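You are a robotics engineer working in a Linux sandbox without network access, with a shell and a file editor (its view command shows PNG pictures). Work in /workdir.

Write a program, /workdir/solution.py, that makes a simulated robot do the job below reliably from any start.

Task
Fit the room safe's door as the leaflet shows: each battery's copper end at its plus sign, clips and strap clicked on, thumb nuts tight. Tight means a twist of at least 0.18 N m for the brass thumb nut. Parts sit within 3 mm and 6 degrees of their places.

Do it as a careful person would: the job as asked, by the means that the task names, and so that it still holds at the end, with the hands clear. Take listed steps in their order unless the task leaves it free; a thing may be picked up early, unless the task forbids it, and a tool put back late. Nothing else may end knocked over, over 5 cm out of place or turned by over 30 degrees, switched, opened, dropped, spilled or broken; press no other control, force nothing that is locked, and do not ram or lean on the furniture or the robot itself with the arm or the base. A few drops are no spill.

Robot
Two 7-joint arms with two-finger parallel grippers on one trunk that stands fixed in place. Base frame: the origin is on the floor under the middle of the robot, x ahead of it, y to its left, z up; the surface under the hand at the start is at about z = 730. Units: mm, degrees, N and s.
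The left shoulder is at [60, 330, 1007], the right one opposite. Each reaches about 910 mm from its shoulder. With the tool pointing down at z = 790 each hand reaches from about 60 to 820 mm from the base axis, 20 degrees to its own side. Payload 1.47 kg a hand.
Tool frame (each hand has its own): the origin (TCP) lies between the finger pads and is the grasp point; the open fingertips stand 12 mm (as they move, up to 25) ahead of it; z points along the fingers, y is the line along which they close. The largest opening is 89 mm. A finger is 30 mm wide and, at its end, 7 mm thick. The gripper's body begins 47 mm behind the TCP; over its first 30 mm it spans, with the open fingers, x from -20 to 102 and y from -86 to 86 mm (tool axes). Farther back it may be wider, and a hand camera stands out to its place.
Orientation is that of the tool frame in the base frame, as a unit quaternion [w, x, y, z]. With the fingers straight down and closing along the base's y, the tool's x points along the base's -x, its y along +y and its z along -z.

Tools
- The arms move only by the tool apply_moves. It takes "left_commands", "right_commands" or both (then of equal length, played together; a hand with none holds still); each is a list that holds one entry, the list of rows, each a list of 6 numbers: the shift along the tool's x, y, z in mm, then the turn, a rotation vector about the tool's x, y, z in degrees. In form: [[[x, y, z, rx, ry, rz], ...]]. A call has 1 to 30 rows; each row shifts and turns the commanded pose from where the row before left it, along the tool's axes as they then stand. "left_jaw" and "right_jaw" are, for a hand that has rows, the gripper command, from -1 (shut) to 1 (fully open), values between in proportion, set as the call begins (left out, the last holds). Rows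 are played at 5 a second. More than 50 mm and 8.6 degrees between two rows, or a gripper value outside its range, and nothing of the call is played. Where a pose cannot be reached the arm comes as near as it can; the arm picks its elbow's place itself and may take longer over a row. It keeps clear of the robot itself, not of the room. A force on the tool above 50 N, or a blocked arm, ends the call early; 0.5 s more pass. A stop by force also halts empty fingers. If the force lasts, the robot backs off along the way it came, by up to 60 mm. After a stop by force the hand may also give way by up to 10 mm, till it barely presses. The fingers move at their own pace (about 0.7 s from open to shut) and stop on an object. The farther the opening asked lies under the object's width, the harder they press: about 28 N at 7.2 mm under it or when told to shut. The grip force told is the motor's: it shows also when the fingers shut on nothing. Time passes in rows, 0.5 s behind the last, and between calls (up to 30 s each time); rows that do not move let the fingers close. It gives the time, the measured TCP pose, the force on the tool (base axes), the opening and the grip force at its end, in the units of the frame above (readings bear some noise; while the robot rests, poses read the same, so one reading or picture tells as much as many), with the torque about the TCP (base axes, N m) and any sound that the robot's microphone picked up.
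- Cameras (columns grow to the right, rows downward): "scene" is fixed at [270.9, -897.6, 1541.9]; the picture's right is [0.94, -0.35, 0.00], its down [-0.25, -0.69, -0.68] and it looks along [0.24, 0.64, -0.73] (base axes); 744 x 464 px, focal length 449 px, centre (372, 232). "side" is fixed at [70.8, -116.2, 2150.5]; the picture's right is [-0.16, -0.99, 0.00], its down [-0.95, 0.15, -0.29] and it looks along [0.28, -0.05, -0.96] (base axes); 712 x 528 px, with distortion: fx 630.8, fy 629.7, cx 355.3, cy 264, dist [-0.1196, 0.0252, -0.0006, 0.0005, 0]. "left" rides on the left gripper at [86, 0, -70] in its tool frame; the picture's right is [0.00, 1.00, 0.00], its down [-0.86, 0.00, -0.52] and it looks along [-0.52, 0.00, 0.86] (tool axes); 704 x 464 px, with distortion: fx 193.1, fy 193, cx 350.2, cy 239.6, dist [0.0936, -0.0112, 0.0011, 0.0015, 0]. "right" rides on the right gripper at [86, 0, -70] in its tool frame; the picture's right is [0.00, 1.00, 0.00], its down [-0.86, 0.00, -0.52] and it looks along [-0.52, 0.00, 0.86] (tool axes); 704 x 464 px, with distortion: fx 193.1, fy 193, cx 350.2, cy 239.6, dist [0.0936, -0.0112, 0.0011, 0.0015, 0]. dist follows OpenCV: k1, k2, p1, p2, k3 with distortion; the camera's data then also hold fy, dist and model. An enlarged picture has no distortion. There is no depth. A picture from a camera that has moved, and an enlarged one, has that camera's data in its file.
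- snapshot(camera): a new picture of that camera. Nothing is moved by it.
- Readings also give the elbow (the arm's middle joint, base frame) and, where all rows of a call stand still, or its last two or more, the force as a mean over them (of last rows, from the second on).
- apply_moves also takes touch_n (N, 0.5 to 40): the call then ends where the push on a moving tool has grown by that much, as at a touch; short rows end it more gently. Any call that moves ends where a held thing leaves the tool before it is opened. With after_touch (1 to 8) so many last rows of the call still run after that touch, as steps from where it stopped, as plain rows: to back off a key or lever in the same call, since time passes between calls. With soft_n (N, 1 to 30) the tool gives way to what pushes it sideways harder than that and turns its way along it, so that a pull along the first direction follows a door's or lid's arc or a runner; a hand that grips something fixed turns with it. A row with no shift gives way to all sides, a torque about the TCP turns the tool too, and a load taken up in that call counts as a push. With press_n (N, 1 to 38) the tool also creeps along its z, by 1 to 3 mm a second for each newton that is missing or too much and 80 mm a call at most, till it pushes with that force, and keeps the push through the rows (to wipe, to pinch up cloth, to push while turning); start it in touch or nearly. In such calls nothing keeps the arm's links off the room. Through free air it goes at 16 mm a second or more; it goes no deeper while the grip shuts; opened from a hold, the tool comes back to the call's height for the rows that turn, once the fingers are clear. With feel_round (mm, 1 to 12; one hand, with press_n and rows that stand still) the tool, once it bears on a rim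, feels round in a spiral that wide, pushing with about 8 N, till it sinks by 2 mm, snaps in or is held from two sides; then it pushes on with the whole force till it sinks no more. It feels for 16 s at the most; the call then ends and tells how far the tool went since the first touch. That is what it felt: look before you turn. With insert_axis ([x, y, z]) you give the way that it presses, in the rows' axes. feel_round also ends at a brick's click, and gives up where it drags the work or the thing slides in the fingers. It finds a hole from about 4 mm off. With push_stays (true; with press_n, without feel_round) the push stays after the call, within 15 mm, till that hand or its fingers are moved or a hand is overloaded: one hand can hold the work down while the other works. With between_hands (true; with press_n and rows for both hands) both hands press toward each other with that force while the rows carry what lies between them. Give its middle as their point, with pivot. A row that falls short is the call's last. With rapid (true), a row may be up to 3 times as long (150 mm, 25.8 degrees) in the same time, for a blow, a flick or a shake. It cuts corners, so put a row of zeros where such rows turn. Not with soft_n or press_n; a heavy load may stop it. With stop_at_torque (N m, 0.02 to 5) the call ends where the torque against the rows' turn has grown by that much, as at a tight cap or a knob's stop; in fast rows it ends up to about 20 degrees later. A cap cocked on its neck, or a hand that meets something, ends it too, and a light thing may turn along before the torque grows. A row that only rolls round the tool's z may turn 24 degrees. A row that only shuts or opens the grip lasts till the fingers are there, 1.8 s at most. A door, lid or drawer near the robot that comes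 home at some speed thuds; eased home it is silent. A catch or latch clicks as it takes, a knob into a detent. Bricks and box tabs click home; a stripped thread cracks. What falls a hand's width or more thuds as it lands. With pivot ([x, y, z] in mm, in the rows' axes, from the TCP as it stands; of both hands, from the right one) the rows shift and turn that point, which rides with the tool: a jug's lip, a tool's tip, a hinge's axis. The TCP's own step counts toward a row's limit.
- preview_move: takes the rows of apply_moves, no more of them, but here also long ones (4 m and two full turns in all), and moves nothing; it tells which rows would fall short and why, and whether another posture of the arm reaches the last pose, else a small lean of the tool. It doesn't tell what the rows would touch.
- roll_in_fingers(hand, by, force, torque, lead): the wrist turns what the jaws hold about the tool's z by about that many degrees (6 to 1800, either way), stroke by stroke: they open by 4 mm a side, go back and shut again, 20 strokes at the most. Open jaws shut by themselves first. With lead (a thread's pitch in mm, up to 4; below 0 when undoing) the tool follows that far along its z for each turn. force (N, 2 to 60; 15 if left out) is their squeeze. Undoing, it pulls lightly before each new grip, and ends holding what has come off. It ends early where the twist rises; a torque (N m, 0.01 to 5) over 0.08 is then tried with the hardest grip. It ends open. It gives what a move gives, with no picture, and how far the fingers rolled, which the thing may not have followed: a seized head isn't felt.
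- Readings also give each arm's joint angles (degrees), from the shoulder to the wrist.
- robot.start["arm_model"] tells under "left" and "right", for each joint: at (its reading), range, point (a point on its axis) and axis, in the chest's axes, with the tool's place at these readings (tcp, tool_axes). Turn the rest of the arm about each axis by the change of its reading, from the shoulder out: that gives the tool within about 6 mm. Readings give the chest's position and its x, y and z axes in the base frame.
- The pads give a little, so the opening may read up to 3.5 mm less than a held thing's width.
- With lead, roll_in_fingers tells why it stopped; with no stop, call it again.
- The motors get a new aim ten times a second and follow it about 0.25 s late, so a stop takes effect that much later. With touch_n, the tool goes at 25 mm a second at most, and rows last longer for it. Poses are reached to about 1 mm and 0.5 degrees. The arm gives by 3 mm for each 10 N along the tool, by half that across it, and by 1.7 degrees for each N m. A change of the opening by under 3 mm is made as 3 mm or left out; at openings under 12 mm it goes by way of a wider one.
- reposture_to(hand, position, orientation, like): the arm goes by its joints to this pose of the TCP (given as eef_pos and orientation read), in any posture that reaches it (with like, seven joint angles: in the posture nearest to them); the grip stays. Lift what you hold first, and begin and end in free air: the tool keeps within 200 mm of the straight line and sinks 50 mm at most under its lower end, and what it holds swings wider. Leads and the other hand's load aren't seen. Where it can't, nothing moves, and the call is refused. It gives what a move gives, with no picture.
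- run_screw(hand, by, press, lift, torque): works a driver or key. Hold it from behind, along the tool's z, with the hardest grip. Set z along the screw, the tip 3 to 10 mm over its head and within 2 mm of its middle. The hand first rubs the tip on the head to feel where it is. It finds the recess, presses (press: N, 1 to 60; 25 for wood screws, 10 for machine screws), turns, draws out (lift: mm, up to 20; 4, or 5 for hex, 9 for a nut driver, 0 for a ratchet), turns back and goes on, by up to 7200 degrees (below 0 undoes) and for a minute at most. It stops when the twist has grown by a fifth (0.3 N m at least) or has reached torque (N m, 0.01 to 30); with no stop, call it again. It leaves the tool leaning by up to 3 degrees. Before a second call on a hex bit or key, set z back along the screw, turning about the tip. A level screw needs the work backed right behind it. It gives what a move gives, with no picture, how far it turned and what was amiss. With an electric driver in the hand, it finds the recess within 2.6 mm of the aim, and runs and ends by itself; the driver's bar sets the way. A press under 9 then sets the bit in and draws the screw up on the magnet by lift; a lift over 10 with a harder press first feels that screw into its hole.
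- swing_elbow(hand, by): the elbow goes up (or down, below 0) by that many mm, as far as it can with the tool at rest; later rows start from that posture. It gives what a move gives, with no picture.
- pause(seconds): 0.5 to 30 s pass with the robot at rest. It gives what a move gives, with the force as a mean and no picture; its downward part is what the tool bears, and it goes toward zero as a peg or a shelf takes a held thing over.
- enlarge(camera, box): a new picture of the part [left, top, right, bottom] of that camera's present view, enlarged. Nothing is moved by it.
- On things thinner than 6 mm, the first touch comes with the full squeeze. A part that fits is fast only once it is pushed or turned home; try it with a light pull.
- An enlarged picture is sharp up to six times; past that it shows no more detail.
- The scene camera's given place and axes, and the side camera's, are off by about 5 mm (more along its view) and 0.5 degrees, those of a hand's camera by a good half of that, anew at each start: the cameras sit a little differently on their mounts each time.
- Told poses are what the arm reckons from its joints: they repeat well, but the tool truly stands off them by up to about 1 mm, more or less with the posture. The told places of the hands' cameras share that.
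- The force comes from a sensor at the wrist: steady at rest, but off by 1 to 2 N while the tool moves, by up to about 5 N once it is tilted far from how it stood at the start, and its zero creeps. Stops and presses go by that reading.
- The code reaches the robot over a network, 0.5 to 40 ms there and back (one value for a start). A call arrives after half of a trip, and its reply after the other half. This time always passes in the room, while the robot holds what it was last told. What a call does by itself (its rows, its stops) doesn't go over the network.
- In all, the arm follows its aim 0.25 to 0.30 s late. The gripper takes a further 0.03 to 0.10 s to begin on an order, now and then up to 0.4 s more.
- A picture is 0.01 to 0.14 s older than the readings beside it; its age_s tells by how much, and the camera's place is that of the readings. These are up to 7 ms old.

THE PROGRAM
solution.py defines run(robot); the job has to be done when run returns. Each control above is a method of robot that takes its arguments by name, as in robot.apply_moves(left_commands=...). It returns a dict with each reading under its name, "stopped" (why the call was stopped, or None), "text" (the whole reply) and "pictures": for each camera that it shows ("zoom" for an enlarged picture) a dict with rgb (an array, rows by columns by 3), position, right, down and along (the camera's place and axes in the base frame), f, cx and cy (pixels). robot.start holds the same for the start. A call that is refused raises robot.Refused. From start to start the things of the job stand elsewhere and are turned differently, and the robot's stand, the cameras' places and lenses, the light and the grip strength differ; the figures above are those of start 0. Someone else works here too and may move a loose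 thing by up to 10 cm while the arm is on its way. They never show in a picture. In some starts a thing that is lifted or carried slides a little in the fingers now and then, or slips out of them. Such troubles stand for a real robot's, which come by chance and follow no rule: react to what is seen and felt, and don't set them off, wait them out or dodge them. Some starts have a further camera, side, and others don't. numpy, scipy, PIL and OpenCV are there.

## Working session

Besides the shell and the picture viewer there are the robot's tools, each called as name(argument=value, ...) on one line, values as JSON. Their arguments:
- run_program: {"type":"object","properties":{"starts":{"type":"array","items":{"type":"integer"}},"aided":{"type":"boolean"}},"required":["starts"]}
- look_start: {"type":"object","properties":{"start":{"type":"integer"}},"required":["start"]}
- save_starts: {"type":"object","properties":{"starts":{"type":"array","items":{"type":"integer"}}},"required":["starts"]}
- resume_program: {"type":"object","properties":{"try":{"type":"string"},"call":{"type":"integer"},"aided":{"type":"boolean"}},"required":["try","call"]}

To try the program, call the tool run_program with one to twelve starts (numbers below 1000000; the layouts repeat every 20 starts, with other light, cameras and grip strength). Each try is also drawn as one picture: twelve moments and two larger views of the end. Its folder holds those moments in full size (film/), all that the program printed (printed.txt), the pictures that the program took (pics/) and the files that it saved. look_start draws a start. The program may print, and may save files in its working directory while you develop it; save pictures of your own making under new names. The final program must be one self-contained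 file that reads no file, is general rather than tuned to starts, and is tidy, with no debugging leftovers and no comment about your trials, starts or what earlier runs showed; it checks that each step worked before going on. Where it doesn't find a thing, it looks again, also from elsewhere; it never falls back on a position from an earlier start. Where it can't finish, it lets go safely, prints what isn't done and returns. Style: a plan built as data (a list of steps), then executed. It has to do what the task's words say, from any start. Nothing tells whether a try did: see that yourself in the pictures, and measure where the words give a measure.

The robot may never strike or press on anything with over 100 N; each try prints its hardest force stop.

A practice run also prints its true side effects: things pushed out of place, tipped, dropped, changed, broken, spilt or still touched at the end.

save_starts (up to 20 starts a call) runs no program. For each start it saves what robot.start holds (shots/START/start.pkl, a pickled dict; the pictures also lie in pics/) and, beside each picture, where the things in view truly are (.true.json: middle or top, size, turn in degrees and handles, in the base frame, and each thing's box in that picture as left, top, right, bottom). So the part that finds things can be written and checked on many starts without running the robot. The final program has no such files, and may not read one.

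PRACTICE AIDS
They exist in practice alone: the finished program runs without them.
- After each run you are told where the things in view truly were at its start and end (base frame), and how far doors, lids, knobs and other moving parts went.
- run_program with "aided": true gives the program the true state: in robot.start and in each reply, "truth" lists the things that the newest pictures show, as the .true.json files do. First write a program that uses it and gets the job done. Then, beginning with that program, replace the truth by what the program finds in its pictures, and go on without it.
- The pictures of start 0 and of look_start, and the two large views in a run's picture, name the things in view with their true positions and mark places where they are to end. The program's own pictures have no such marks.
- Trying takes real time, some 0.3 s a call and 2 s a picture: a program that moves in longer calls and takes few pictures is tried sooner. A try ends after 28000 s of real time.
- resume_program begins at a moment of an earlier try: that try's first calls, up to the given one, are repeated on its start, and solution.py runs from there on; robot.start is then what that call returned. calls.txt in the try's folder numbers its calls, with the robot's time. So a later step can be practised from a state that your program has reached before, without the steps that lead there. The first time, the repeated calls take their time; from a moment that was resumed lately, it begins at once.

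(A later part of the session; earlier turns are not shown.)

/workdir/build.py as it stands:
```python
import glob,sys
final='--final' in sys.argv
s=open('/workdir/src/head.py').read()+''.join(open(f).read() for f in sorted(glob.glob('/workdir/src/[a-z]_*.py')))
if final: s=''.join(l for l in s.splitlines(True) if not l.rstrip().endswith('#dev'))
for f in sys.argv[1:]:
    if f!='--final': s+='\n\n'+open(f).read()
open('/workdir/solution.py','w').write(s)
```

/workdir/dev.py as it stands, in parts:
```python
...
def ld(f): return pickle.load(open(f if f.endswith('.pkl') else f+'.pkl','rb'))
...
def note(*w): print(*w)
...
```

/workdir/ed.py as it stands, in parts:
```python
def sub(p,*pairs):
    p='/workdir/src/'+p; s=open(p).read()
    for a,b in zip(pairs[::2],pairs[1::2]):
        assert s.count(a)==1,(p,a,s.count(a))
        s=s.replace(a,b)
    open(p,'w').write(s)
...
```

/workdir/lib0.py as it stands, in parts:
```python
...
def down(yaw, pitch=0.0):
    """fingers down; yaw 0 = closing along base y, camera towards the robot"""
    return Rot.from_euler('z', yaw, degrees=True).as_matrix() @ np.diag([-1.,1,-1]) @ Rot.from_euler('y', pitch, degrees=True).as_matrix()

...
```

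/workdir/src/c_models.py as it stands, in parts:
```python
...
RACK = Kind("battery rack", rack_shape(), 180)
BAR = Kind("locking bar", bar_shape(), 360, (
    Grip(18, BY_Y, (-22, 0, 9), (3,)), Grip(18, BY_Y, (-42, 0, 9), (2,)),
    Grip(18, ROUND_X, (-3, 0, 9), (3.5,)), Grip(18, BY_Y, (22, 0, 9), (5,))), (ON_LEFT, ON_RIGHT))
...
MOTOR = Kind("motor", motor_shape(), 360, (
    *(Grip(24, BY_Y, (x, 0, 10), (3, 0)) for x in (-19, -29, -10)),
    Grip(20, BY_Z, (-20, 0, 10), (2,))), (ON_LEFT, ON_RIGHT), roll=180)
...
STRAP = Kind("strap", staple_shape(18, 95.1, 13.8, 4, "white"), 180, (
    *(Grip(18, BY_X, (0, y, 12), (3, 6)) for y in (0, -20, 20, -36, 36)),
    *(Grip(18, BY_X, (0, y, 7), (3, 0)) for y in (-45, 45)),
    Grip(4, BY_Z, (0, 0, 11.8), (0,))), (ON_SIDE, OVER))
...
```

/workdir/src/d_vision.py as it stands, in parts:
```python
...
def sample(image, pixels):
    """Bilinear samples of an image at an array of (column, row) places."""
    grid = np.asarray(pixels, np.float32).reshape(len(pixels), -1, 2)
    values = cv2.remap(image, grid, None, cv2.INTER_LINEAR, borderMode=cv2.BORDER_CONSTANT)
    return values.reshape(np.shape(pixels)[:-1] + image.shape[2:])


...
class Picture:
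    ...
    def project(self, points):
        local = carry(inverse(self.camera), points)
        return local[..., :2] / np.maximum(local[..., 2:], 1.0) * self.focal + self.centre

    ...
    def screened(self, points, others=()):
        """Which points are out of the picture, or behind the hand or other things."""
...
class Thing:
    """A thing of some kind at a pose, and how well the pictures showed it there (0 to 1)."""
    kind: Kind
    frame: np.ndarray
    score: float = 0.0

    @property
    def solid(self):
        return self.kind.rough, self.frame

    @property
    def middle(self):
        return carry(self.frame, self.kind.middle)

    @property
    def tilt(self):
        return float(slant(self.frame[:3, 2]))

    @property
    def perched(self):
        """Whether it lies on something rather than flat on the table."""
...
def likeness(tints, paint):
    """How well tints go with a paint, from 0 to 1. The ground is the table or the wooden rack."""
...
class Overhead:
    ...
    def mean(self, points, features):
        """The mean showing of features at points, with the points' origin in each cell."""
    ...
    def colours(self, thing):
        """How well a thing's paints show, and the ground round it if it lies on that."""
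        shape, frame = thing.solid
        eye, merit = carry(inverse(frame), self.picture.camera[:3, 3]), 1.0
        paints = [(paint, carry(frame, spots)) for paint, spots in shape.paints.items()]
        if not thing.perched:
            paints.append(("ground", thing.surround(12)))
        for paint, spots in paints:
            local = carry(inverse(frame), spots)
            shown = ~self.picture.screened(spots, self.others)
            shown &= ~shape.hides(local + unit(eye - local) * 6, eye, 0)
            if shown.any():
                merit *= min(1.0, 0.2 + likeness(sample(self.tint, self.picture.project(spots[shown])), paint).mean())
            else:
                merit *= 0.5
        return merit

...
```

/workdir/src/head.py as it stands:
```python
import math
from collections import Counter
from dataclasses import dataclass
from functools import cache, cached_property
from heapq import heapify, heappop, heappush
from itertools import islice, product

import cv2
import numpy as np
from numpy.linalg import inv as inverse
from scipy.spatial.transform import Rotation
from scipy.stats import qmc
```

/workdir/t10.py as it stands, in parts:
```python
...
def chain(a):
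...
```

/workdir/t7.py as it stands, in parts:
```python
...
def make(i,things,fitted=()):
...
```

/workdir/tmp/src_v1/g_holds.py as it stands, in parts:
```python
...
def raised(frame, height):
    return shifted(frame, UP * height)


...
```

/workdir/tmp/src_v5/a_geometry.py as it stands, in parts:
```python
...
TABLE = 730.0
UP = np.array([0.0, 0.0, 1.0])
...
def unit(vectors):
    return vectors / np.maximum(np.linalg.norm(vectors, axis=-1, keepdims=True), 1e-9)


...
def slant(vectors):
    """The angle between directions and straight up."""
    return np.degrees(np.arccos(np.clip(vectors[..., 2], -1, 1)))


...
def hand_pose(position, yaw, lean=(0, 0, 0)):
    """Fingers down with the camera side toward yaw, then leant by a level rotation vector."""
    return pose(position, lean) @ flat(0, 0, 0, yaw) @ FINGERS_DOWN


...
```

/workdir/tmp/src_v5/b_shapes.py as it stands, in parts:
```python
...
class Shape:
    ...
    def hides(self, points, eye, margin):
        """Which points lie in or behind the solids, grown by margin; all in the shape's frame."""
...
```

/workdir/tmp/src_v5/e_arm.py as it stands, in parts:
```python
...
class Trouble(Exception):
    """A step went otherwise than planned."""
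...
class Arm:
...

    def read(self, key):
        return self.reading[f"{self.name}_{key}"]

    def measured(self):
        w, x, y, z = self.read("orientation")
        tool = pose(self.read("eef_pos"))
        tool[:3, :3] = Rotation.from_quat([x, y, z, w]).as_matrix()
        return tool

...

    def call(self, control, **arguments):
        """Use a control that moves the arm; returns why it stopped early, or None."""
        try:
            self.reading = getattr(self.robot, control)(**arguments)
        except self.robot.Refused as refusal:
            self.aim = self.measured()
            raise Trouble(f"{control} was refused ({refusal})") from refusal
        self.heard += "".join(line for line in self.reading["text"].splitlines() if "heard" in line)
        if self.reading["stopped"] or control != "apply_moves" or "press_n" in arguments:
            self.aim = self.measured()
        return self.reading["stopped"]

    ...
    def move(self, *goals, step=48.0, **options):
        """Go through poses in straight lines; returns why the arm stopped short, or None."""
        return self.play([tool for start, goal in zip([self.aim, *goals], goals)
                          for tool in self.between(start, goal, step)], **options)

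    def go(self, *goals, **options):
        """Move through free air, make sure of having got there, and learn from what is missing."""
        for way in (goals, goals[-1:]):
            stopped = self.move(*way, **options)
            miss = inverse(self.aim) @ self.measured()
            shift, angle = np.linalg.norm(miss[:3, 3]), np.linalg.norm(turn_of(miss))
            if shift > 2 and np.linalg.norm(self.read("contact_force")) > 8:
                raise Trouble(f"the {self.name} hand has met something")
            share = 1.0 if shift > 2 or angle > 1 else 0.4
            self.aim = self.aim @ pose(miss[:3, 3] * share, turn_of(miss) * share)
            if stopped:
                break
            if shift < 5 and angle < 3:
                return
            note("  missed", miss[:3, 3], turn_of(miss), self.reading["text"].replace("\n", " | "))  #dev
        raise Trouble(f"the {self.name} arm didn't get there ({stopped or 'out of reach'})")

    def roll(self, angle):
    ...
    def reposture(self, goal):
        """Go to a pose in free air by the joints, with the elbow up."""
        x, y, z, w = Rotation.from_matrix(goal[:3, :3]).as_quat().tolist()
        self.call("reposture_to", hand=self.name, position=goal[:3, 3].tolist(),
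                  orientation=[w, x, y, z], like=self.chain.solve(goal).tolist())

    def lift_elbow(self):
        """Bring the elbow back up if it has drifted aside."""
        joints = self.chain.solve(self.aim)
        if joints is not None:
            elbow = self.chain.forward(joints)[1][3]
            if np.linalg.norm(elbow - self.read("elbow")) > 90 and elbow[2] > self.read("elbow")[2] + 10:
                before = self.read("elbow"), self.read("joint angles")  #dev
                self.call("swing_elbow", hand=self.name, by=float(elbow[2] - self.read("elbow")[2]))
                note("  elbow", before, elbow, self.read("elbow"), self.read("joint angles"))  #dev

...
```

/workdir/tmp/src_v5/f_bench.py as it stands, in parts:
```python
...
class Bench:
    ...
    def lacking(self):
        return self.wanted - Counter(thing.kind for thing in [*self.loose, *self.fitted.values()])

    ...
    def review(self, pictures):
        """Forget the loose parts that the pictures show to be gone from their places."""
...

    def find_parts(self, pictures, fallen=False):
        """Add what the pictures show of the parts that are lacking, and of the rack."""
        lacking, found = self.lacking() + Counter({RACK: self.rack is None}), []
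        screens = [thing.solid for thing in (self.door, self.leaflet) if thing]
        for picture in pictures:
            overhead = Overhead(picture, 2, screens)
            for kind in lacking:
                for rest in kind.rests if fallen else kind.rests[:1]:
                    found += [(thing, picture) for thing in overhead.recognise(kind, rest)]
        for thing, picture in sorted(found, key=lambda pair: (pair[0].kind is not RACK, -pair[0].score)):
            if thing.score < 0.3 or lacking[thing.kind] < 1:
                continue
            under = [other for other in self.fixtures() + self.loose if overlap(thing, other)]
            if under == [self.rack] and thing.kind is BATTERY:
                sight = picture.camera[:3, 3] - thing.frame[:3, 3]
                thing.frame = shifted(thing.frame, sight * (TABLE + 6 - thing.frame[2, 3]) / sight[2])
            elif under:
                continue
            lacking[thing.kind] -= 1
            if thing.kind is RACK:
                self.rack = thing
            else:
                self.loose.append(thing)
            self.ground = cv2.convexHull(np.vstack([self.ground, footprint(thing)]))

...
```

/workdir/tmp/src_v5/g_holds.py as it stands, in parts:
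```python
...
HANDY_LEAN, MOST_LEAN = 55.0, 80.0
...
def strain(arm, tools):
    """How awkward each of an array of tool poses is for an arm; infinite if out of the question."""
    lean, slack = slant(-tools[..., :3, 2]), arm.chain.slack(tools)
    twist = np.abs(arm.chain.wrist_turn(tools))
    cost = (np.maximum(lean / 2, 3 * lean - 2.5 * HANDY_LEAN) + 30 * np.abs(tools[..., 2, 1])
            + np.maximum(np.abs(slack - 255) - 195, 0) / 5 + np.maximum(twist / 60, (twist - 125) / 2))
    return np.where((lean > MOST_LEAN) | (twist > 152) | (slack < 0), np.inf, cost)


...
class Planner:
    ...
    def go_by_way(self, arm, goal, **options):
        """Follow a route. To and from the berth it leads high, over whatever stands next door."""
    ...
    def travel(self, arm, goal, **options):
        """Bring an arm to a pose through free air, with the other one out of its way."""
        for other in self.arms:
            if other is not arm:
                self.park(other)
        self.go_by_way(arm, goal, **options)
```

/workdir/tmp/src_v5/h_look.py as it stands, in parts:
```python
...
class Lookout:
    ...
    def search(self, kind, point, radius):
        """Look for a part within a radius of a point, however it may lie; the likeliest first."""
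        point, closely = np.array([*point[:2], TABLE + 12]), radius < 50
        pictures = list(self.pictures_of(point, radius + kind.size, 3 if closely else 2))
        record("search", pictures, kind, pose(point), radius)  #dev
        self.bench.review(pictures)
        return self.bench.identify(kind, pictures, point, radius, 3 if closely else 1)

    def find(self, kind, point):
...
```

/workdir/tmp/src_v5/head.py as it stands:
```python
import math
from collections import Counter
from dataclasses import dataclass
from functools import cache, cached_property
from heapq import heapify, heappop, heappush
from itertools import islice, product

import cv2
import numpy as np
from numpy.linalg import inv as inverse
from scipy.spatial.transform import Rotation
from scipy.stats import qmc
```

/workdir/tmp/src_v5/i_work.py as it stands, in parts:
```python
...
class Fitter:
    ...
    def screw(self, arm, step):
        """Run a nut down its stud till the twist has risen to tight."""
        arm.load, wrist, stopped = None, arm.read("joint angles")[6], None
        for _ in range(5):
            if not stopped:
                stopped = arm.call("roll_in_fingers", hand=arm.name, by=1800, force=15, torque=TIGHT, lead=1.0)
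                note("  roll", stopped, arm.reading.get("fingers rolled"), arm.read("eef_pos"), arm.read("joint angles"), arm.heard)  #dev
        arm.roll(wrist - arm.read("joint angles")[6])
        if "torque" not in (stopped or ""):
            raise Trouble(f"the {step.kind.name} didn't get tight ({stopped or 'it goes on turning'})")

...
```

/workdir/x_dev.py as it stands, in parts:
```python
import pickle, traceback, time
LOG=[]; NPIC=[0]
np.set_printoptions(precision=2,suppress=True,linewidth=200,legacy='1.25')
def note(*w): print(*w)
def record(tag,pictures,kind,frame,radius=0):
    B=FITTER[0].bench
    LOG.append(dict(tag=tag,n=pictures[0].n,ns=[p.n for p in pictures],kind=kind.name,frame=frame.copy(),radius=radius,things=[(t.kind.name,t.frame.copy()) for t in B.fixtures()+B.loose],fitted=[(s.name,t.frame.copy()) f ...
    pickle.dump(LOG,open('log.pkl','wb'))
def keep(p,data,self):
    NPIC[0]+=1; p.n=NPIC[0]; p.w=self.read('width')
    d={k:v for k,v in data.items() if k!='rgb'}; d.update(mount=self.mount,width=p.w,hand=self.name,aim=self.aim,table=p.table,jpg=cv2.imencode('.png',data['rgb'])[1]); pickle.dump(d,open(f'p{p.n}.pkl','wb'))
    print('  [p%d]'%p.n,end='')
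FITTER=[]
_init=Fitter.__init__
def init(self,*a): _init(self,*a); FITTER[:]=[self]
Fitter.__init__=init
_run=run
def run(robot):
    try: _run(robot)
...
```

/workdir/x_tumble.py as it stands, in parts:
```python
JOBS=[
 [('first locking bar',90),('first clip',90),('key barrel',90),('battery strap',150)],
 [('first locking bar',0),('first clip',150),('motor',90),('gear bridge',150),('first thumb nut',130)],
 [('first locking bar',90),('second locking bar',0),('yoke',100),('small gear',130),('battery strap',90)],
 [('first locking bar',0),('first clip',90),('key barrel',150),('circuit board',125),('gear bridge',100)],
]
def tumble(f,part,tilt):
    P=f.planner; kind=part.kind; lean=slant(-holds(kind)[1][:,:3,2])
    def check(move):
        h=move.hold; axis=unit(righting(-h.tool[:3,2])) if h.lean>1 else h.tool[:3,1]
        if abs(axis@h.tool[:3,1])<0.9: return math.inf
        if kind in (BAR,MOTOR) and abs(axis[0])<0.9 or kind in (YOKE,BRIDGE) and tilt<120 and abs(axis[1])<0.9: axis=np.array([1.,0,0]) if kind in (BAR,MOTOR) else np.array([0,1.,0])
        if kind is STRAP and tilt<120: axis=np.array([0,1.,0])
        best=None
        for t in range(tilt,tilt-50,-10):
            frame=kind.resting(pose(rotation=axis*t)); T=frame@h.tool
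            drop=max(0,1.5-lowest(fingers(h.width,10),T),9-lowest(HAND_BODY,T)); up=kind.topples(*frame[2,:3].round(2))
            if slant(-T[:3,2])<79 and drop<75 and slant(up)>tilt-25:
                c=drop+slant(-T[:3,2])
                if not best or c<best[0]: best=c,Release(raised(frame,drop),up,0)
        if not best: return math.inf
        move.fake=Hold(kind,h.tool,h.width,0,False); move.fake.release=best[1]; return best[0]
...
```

```bash
cd /workdir && grep -n -A4 "TUMBLE circuit" runs/018_start3/printed.txt | cut -c1-160; grep -n "identify circuit" runs/018_start3/printed.txt | head -2 | cut -c1-100; cat s1.py s4.py dev.py
```

```text
123:TUMBLE circuit board left 16 50 tilt 85.0 drop 0
124-  elbow ([188.9, 540.1, 1173.1], [109.4, -54.1, -97.6, 175.6, 16.2, -38.1, -79.2]) [  65.26  327.57 1304.72] [196.0, 401.9, 1261.9] [139.0, -22.8, -138.0, 1
125-  [p71]  see circuit board 0.85 [ 0.2  -1.71 -0.14] [-0.    0.03 -0.13]
126-  grip 16 14 15.9 21.0 [-0.1, -0.4, 1.2] [150.2, -42.2, -142.9, 166.9, -23.6, -52.6, -42.1]
127-  [p72]  held 0.91 moved [ 0.26 -0.64 -0.24] [-0.02  0.05  0.69]
129:  [p74]  [p75]  identify circuit board [(0.18, array([401.,  85., 740.]), 180), (0.18, array([40
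131:  [p82]  [p83]  identify circuit board [(0.07, array([ 398., -155.,  759.]), 176), (0.07, array(
from dev import *
# show raw pictures: cols scale RUN/START:n,n,n ...
cols=int(sys.argv[1]); k=float(sys.argv[2])
ims=[];lab=[]
for a in sys.argv[3:]:
    r,ns=a.split(':'); run='runs/%s_start%s'%tuple(r.split('/'))
    for n in ns.split(','):
        p=getpic(run,int(n)); ims.append(cv2.resize(overlay(p,[]),None,fx=k,fy=k,interpolation=cv2.INTER_AREA)); lab.append(r+' p'+n)
tile(ims,cols,labels=lab)
from dev import *
import time
STEPS={s.name:s for s in PLAN}
def bench_of(e):
    B=Bench(Counter(s.kind for s in PLAN))
    for n,f in e['things']:
        t=Thing(KN[n],f.copy())
        if n=='door': B.door=t
        elif n=='leaflet': B.leaflet=t
        elif n=='battery rack': B.rack=t
        else: B.loose.append(t)
    for n,f in e['fitted']: B.fitted[STEPS[n]]=Thing(STEPS[n].kind,f.copy())
    return B
def entry(a):
    r,n=a.split(':'); run='runs/%s_start%s'%tuple(r.split('/'))
    e=[e for e in ld(run+'/log.pkl') if e['tag']=='search' and e['n']==int(n)][0]
    return run,e,bench_of(e),[getpic(run,n) for n in e['ns']]
def crop(p,t,S=230):
    im=overlay(p,[(t.kind.shape,t.frame)]) if t.score>0 else overlay(p,[]); c=p.project(t.middle); h=int(max(40,(t.kind.size+8)/p.pixel_at(t.middle)))
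    im=cv2.copyMakeBorder(im,600,600,600,600,0); x,y=np.clip(c,0,704).astype(int)+600
    return cv2.resize(im[y-h:y+h,x-h:x+h],(S,S),interpolation=cv2.INTER_AREA)
NEAR='016/3:16,27,58,64,71,77,84,110,121,185,211,279,336,371,390,401,425,439 016/6:29,45,58,67,78,149,214,225,241 016/1:16,47,73,107 016/2:21,53,79,90 017/1:91 017/5:50'
WIDE='016/3:14,25,56,62,69,75,82,108,119,183,209,277,334,369,388,399,423,437 016/6:27,43,56,65,76,147,212,223,239 016/1:14,45,71,105 016/2:19,51,77,88 017/1:89'
def expand(s): return [a.split(':')[0]+':'+n for a in s.split() for n in a.split(':')[1].split(',')]
if __name__=='__main__':
    L=expand({'near':NEAR,'wide':WIDE}.get(sys.argv[1],' '.join(sys.argv[1:])))
    from multiprocessing import Pool
    def one(a):
        import io,contextlib
        run,e,B,P=entry(a); kind=KN[e['kind']]; t0=time.process_time(); out=io.StringIO()
        with contextlib.redirect_stdout(out): t=B.identify(kind,P,e['frame'][:3,3],e['radius'],3 if e['radius']<50 else 1)
        t=t[0] if t else Thing(kind,e['frame'])
        return a,'%s %.0fs %s'%(a,time.process_time()-t0,out.getvalue().strip().replace('array','').replace('identify','')),[crop(p,t,175) for p in P[:2]],'%s %.2f t%d'%(a[1:],t.score,t.tilt),t.frame
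    ims=[];lab=[];res={}
    with Pool(2) as pool:
        for a,txt,im,l,f in pool.imap(one,L): print(txt[:170],flush=True); ims.append(np.hstack(im)); lab.append(l); res[a]=f
    tile(ims,4,labels=lab); pickle.dump(res,open('tmp/s4.pkl','wb'))
import glob,pickle,sys,os
_src=open('/workdir/src/head.py').read()+''.join(open(f).read() for f in sorted(glob.glob('/workdir/src/[a-z]_*.py')))
exec(compile(_src,'/workdir/solution.py','exec'))
np.set_printoptions(precision=2,suppress=True,linewidth=170)
def ld(f): return pickle.load(open(f if f.endswith('.pkl') else f+'.pkl','rb'))
def ortho(pic,frame,xr,yr,z,s=4,grid=10):
    xs=np.arange(xr[0],xr[1],1/s); ys=np.arange(yr[1],yr[0],-1/s)
    X,Y=np.meshgrid(xs,ys); P=carry(frame,np.dstack([X,Y,X*0+z]))
    im=sample(pic.rgb,pic.project(P))[:,:,::-1].copy()
    im=(255*(im/255.)**0.7).astype(np.uint8); o=im.copy()
    for x in range(-(-xr[0]//grid)*grid,xr[1],grid):
        u=int((x-xr[0])*s); cv2.line(o,(u,0),(u,im.shape[0]),(0,255,255) if x%50 else (0,0,255),1)
    for y in range(-(-yr[0]//grid)*grid,yr[1],grid):
        v=int((yr[1]-y)*s); cv2.line(o,(0,v),(im.shape[1],v),(0,255,255) if y%50 else (0,0,255),1)
    im=cv2.addWeighted(im,.75,o,.25,0)
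    for x in range(-(-xr[0]//grid)*grid,xr[1],grid): cv2.putText(im,str(x),(int((x-xr[0])*s)-8,10),0,.33,(255,255,255),1)
    for y in range(-(-yr[0]//grid)*grid,yr[1],grid): cv2.putText(im,str(y),(0,int((yr[1]-y)*s)+3),0,.33,(255,255,255),1)
    return im
def overlay(pic,items,k=1,gamma=.7,im=None):
    if im is None: im=cv2.resize((255*(pic.rgb[:,:,::-1]/255.)**gamma).astype(np.uint8),None,fx=k,fy=k,interpolation=cv2.INTER_CUBIC)
    for i,it in enumerate(items):
        P,T,W=pic.contour(it[0],it[1],it[2] if len(it)>2 else ())
        for u,v in (pic.project(P)+.5)*k-.5: cv2.circle(im,(int(u*16),int(v*16)),12,[(0,255,0),(255,0,255),(0,0,255),(255,255,0)][i%4],-1,cv2.LINE_AA,4)
    return im
def tile(ims,cols,out='/workdir/tmp/m.png',labels=None):
    H=max(i.shape[0] for i in ims); W=max(i.shape[1] for i in ims); rows=-(-len(ims)//cols)
    M=np.zeros((rows*H,cols*W,3),np.uint8)
    for k,im in enumerate(ims):
        M[k//cols*H:k//cols*H+im.shape[0],k%cols*W:k%cols*W+im.shape[1]]=im
        if labels: cv2.putText(M,str(labels[k]),(k%cols*W+3,k//cols*H+14),0,.45,(0,255,255),1)
    cv2.imwrite(out,M)
KN={k.name:k for k in list(globals().values()) if isinstance(k,Kind)}
@cache
def tables(run,hand):
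    T=[]
    for n in range(1,11):
        if not os.path.exists(f'{run}/p{n}.pkl'): break
        d=ld(f'{run}/p{n}.pkl')
        if d['hand']==hand and d['width']>80: T.append(table_colour(cv2.imdecode(d['jpg'],-1)))
    return np.median(T,axis=0)
def getpic(run,n,screens=True):
    d=ld(f'{run}/p{n}.pkl'); d['rgb']=cv2.imdecode(d['jpg'],-1)
    if d.get('bgr'): d['rgb']=d['rgb'][:,:,::-1].copy()
    p=Picture(d,d['mount'],[fingers(round(d['width']))] if screens else [],d['table'] if 'table' in d else tables(run,d['hand'])); p.w=d['width']; p.n=n; return p
def show(run,sel,cols=2,k=1,raw=False):
    L=ld(f'{run}/log.pkl'); ims=[]; lab=[]
    for i in sel:
        e=L[i]; p=getpic(run,e['n']); im=overlay(p,[] if raw else [(KN[e['kind']].shape,e['frame'])]); ims.append(cv2.resize(im,None,fx=k,fy=k,interpolation=cv2.INTER_AREA)); lab.append(f"{i} {e['tag']} {e['kind']} p{e['n']}")
    tile(ims,cols,labels=lab)
def note(*w): print(*w)
def record(*a): pass
```

```bash
cd /workdir && OMP_NUM_THREADS=1 python s1.py 2 0.8 018/3:74,75,71,72
```

```text
(no output)
```

View /workdir/tmp/m.png

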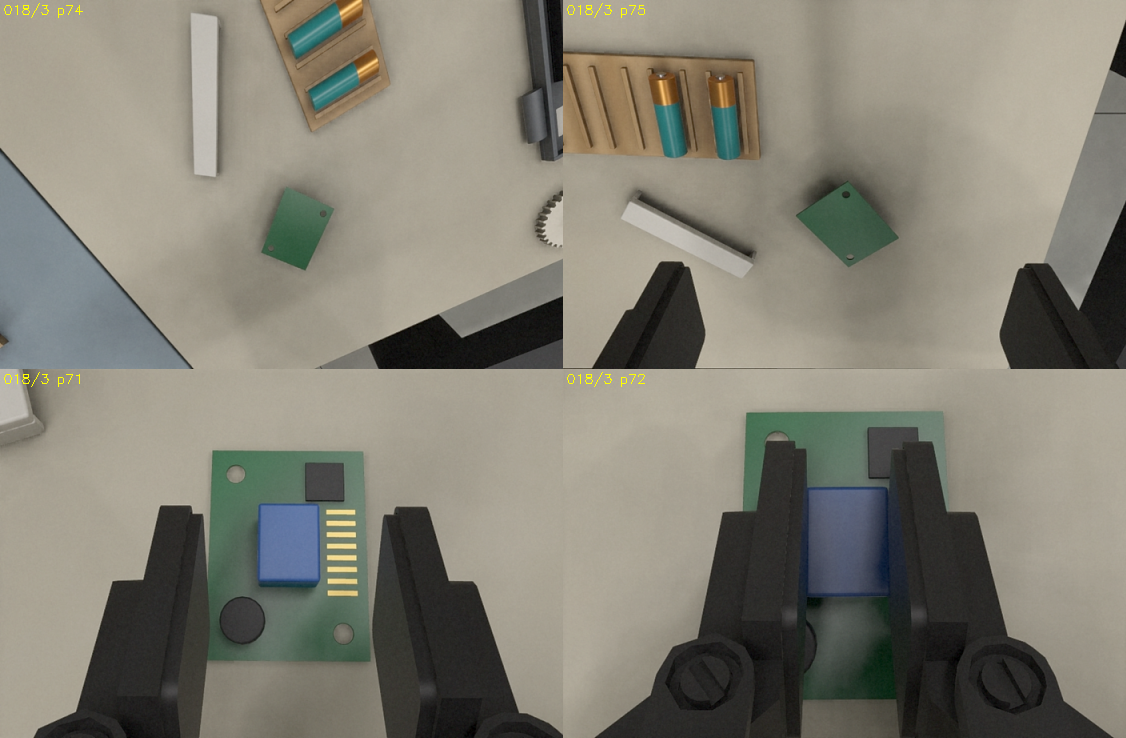

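```bash
cd /workdir && python - <<'E'
import ed
ed.sub('d_vision.py',"""            shown = ~self.picture.screened(spots, self.others)
            shown &= ~shape.hides(local + unit(eye - local) * 6, eye, 0)
            if shown.any():
                merit *= min(1.0, 0.2 + likeness(sample(self.tint, self.picture.project(spots[shown])), paint).mean())
            else:
                merit *= 0.5
""","""            in_view = ~self.picture.screened(spots, self.others)
            shown = spots[in_view & ~shape.hides(local + unit(eye - local) * 6, eye, 0)]
            if len(shown):
                merit *= min(1.0, 0.2 + likeness(sample(self.tint, self.picture.project(shown)), paint).mean())
            else:
                merit *= 0.85 if in_view.any() and len(shape.paints) > 2 else 0.5
""")
ed.sub('e_arm.py',"""        raise Trouble(f"the {self.name} arm didn't get there ({stopped or 'out of reach'})")
""","""        if not stopped:
            self.unwind()
        raise Trouble(f"the {self.name} arm didn't get there ({stopped or 'out of reach'})")
""","""    def lift_elbow(self):
""","""    def unwind(self):
        \"\"\"Get out of an awkward posture: elbow up, hand up, and to the berth by the joints.\"\"\"
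        note("  unwind", self.read("joint angles"), self.read("elbow"), self.read("eef_pos"))  #dev
        with suppress(Trouble):
            self.call("swing_elbow", hand=self.name, by=300.0)
        for _ in range(5):
            if self.aim[2, 3] < TABLE + 170:
                self.move(raised(self.aim, TABLE + 190 - self.aim[2, 3]), step=12)
                self.aim = self.measured()
        self.reposture(self.berth)

    def lift_elbow(self):
""","""    def read(self, key):
""","""    @property
    def wound(self):
        \"\"\"Whether the forearm has rolled over, though the tool points down.\"\"\"
        return slant(-self.aim[:3, 2]) < 15 and abs(self.read("joint angles")[4]) > 85

    def read(self, key):
""")
ed.sub('head.py',"from dataclasses import","from contextlib import suppress\nfrom dataclasses import")
ed.sub('g_holds.py',"""        self.go_by_way(arm, goal, **options)
""","""        self.go_by_way(arm, goal, **options)
        if arm.wound:
            arm.unwind()
            self.go_by_way(arm, goal, **options)
""","""    cost = (np.maximum(lean / 2, 3 * lean - 2.5 * HANDY_LEAN) + 30 * np.abs(tools[..., 2, 1])
            + np.maximum(np.abs(slack - 255) - 195, 0) / 5 + np.maximum(twist / 60, (twist - 125) / 2))
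    return np.where((lean > MOST_LEAN) | (twist > 152) | (slack < 0), np.inf, cost)
""","""    cost = (np.maximum(lean / 2, 3 * lean - 2.5 * HANDY_LEAN) + 30 * np.abs(tools[..., 2, 1])
            + np.maximum(np.abs(slack - 255) - 195, 0) / 5 + np.maximum(twist / 60, (twist - 125) / 2))
    return np.where((lean > MOST_LEAN) | (twist > 152) | (slack < 0) | arm.crosses(tools), np.inf, cost)
""")
ed.sub('e_arm.py',"""    def call(self, control, **arguments):
""","""    def crosses(self, tools):
        \"\"\"Whether the wrist would come near the other arm in its berth.\"\"\"
        wrist = tools[..., :3, 3] - tools[..., :3, 2] * self.chain.hand
        shoulder, berth = (point * (1, -1, 1) for point in (self.chain.shoulder, self.berth[:3, 3]))
        return (wrist - shoulder) @ unit(np.cross(UP, berth - shoulder)) * np.sign(self.chain.shoulder[1]) < 200

    def call(self, control, **arguments):
""")
ed.sub('h_look.py',"""        self.bench.review(pictures)
        return""","""        self.bench.review(pictures)
        self.bench.find_parts(pictures, but=kind)
        return""")
ed.sub('f_bench.py',"""    def find_parts(self, pictures, fallen=False):""","""    def find_parts(self, pictures, fallen=False, but=None):""","""        lacking, found = self.lacking() + Counter({RACK: self.rack is None}), []
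""","""        lacking, found = self.lacking() + Counter({RACK: self.rack is None}), []
        del lacking[but]
""")
E
cat > t.py <<'E'
from t7 import *
Bs=ld('tmp/benches.pkl'); f=make(1,Bs[1])
for a in f.arms:
    print(a.name,a.chain.hand,a.chain.shoulder,a.chain.limits.T,[ (p,bool(a.crosses(hand_pose((*p,800),0)))) for p in ((436,-167),(414,-240),(320,-221),(322,-315),(600,-400),(300,200),(300,260))])
E
OMP_NUM_THREADS=1 python t.py; OMP_NUM_THREADS=1 python s4.py 018/3:74
```

```text
left 246.80000000000018 [  60.07  329.92 1007.  ] [[-168. -109. -168.   42. -168.  -88. -168.]
 [ 168.  111.  168.  182.  168.  171.  168.]] [((436, -167), False), ((414, -240), False), ((320, -221), False), ((322, -315), True), ((600, -400), True), ((300, 200), False), ((300, 260), False)]
right 246.816586485794 [  60.33 -330.08 1007.  ] [[-168. -109. -168.   42. -168.  -88. -168.]
 [ 168.  111.  168.  182.  168.  171.  168.]] [((436, -167), False), ((414, -240), False), ((320, -221), False), ((322, -315), False), ((600, -400), False), ((300, 200), False), ((300, 260), True)]
018/3:74 16s  circuit board [(0.52, ([401.,  85., 740.]), 180), (0.52, ([401.,  85., 740.]), 180), (0.13, ([487.,  -1., 747.]), 177)]
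```

```bash
cd /workdir && python - <<'E'
s=open('x_tumble.py').read()
s=s.replace("range(tilt,tilt-50,-10)","(range(tilt-12,tilt-20,-10) if kind in (BAR,MOTOR,STRAP) and tilt<120 else range(tilt,tilt-50,-10))")
s=s.replace("""JOBS=[
 [('first locking bar',90),('first clip',90),('key barrel',90),('battery strap',150)],
 [('first locking bar',0),('first clip',150),('motor',90),('gear bridge',150),('first thumb nut',130)],
 [('first locking bar',90),('second locking bar',0),('yoke',100),('small gear',130),('battery strap',90)],
 [('first locking bar',0),('first clip',90),('key barrel',150),('circuit board',125),('gear bridge',100)],
]""","""JOBS=[
 [('first locking bar',90),('first clip',160),('motor',90),('battery strap',90)],
 [('gear bridge',0),('first thumb nut',130),('second thumb nut',150)],
 [('first locking bar',90),('second locking bar',0),('yoke',150),('small gear',120),('large gear',120)],
 [('first locking bar',0),('first clip',90),('key barrel',130),('circuit board',125),('battery strap',150)],
]""")
open('x_tumble.py','w').write(s)
E
python build.py x_dev.py x_tumble.py; cat > rep2.sh <<'E'
#!/bin/bash
# rep2.sh RUN starts... : story of tumble runs
r=$1; shift
for s in "$@"; do echo "=== $s"; sed 's/\[p[0-9]*\]//g' runs/${r}_start$s/printed.txt | grep -v '^\s*$' | grep -vE '^\s*(door|seated 0\.[5-9]|push|pull|line|roll|plus|elbow|survey|load 0\.[5-9]|down|identify|see [a-z ]* 0\.[5-9]|held 0\.[5-9]|grip|MEM|JOB)' | sed 's/time: .*right_joint angles/RJ/; s/  */ /g' | cut -c1-170; done
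E
chmod +x rep2.sh
```

```text
(no output)
```

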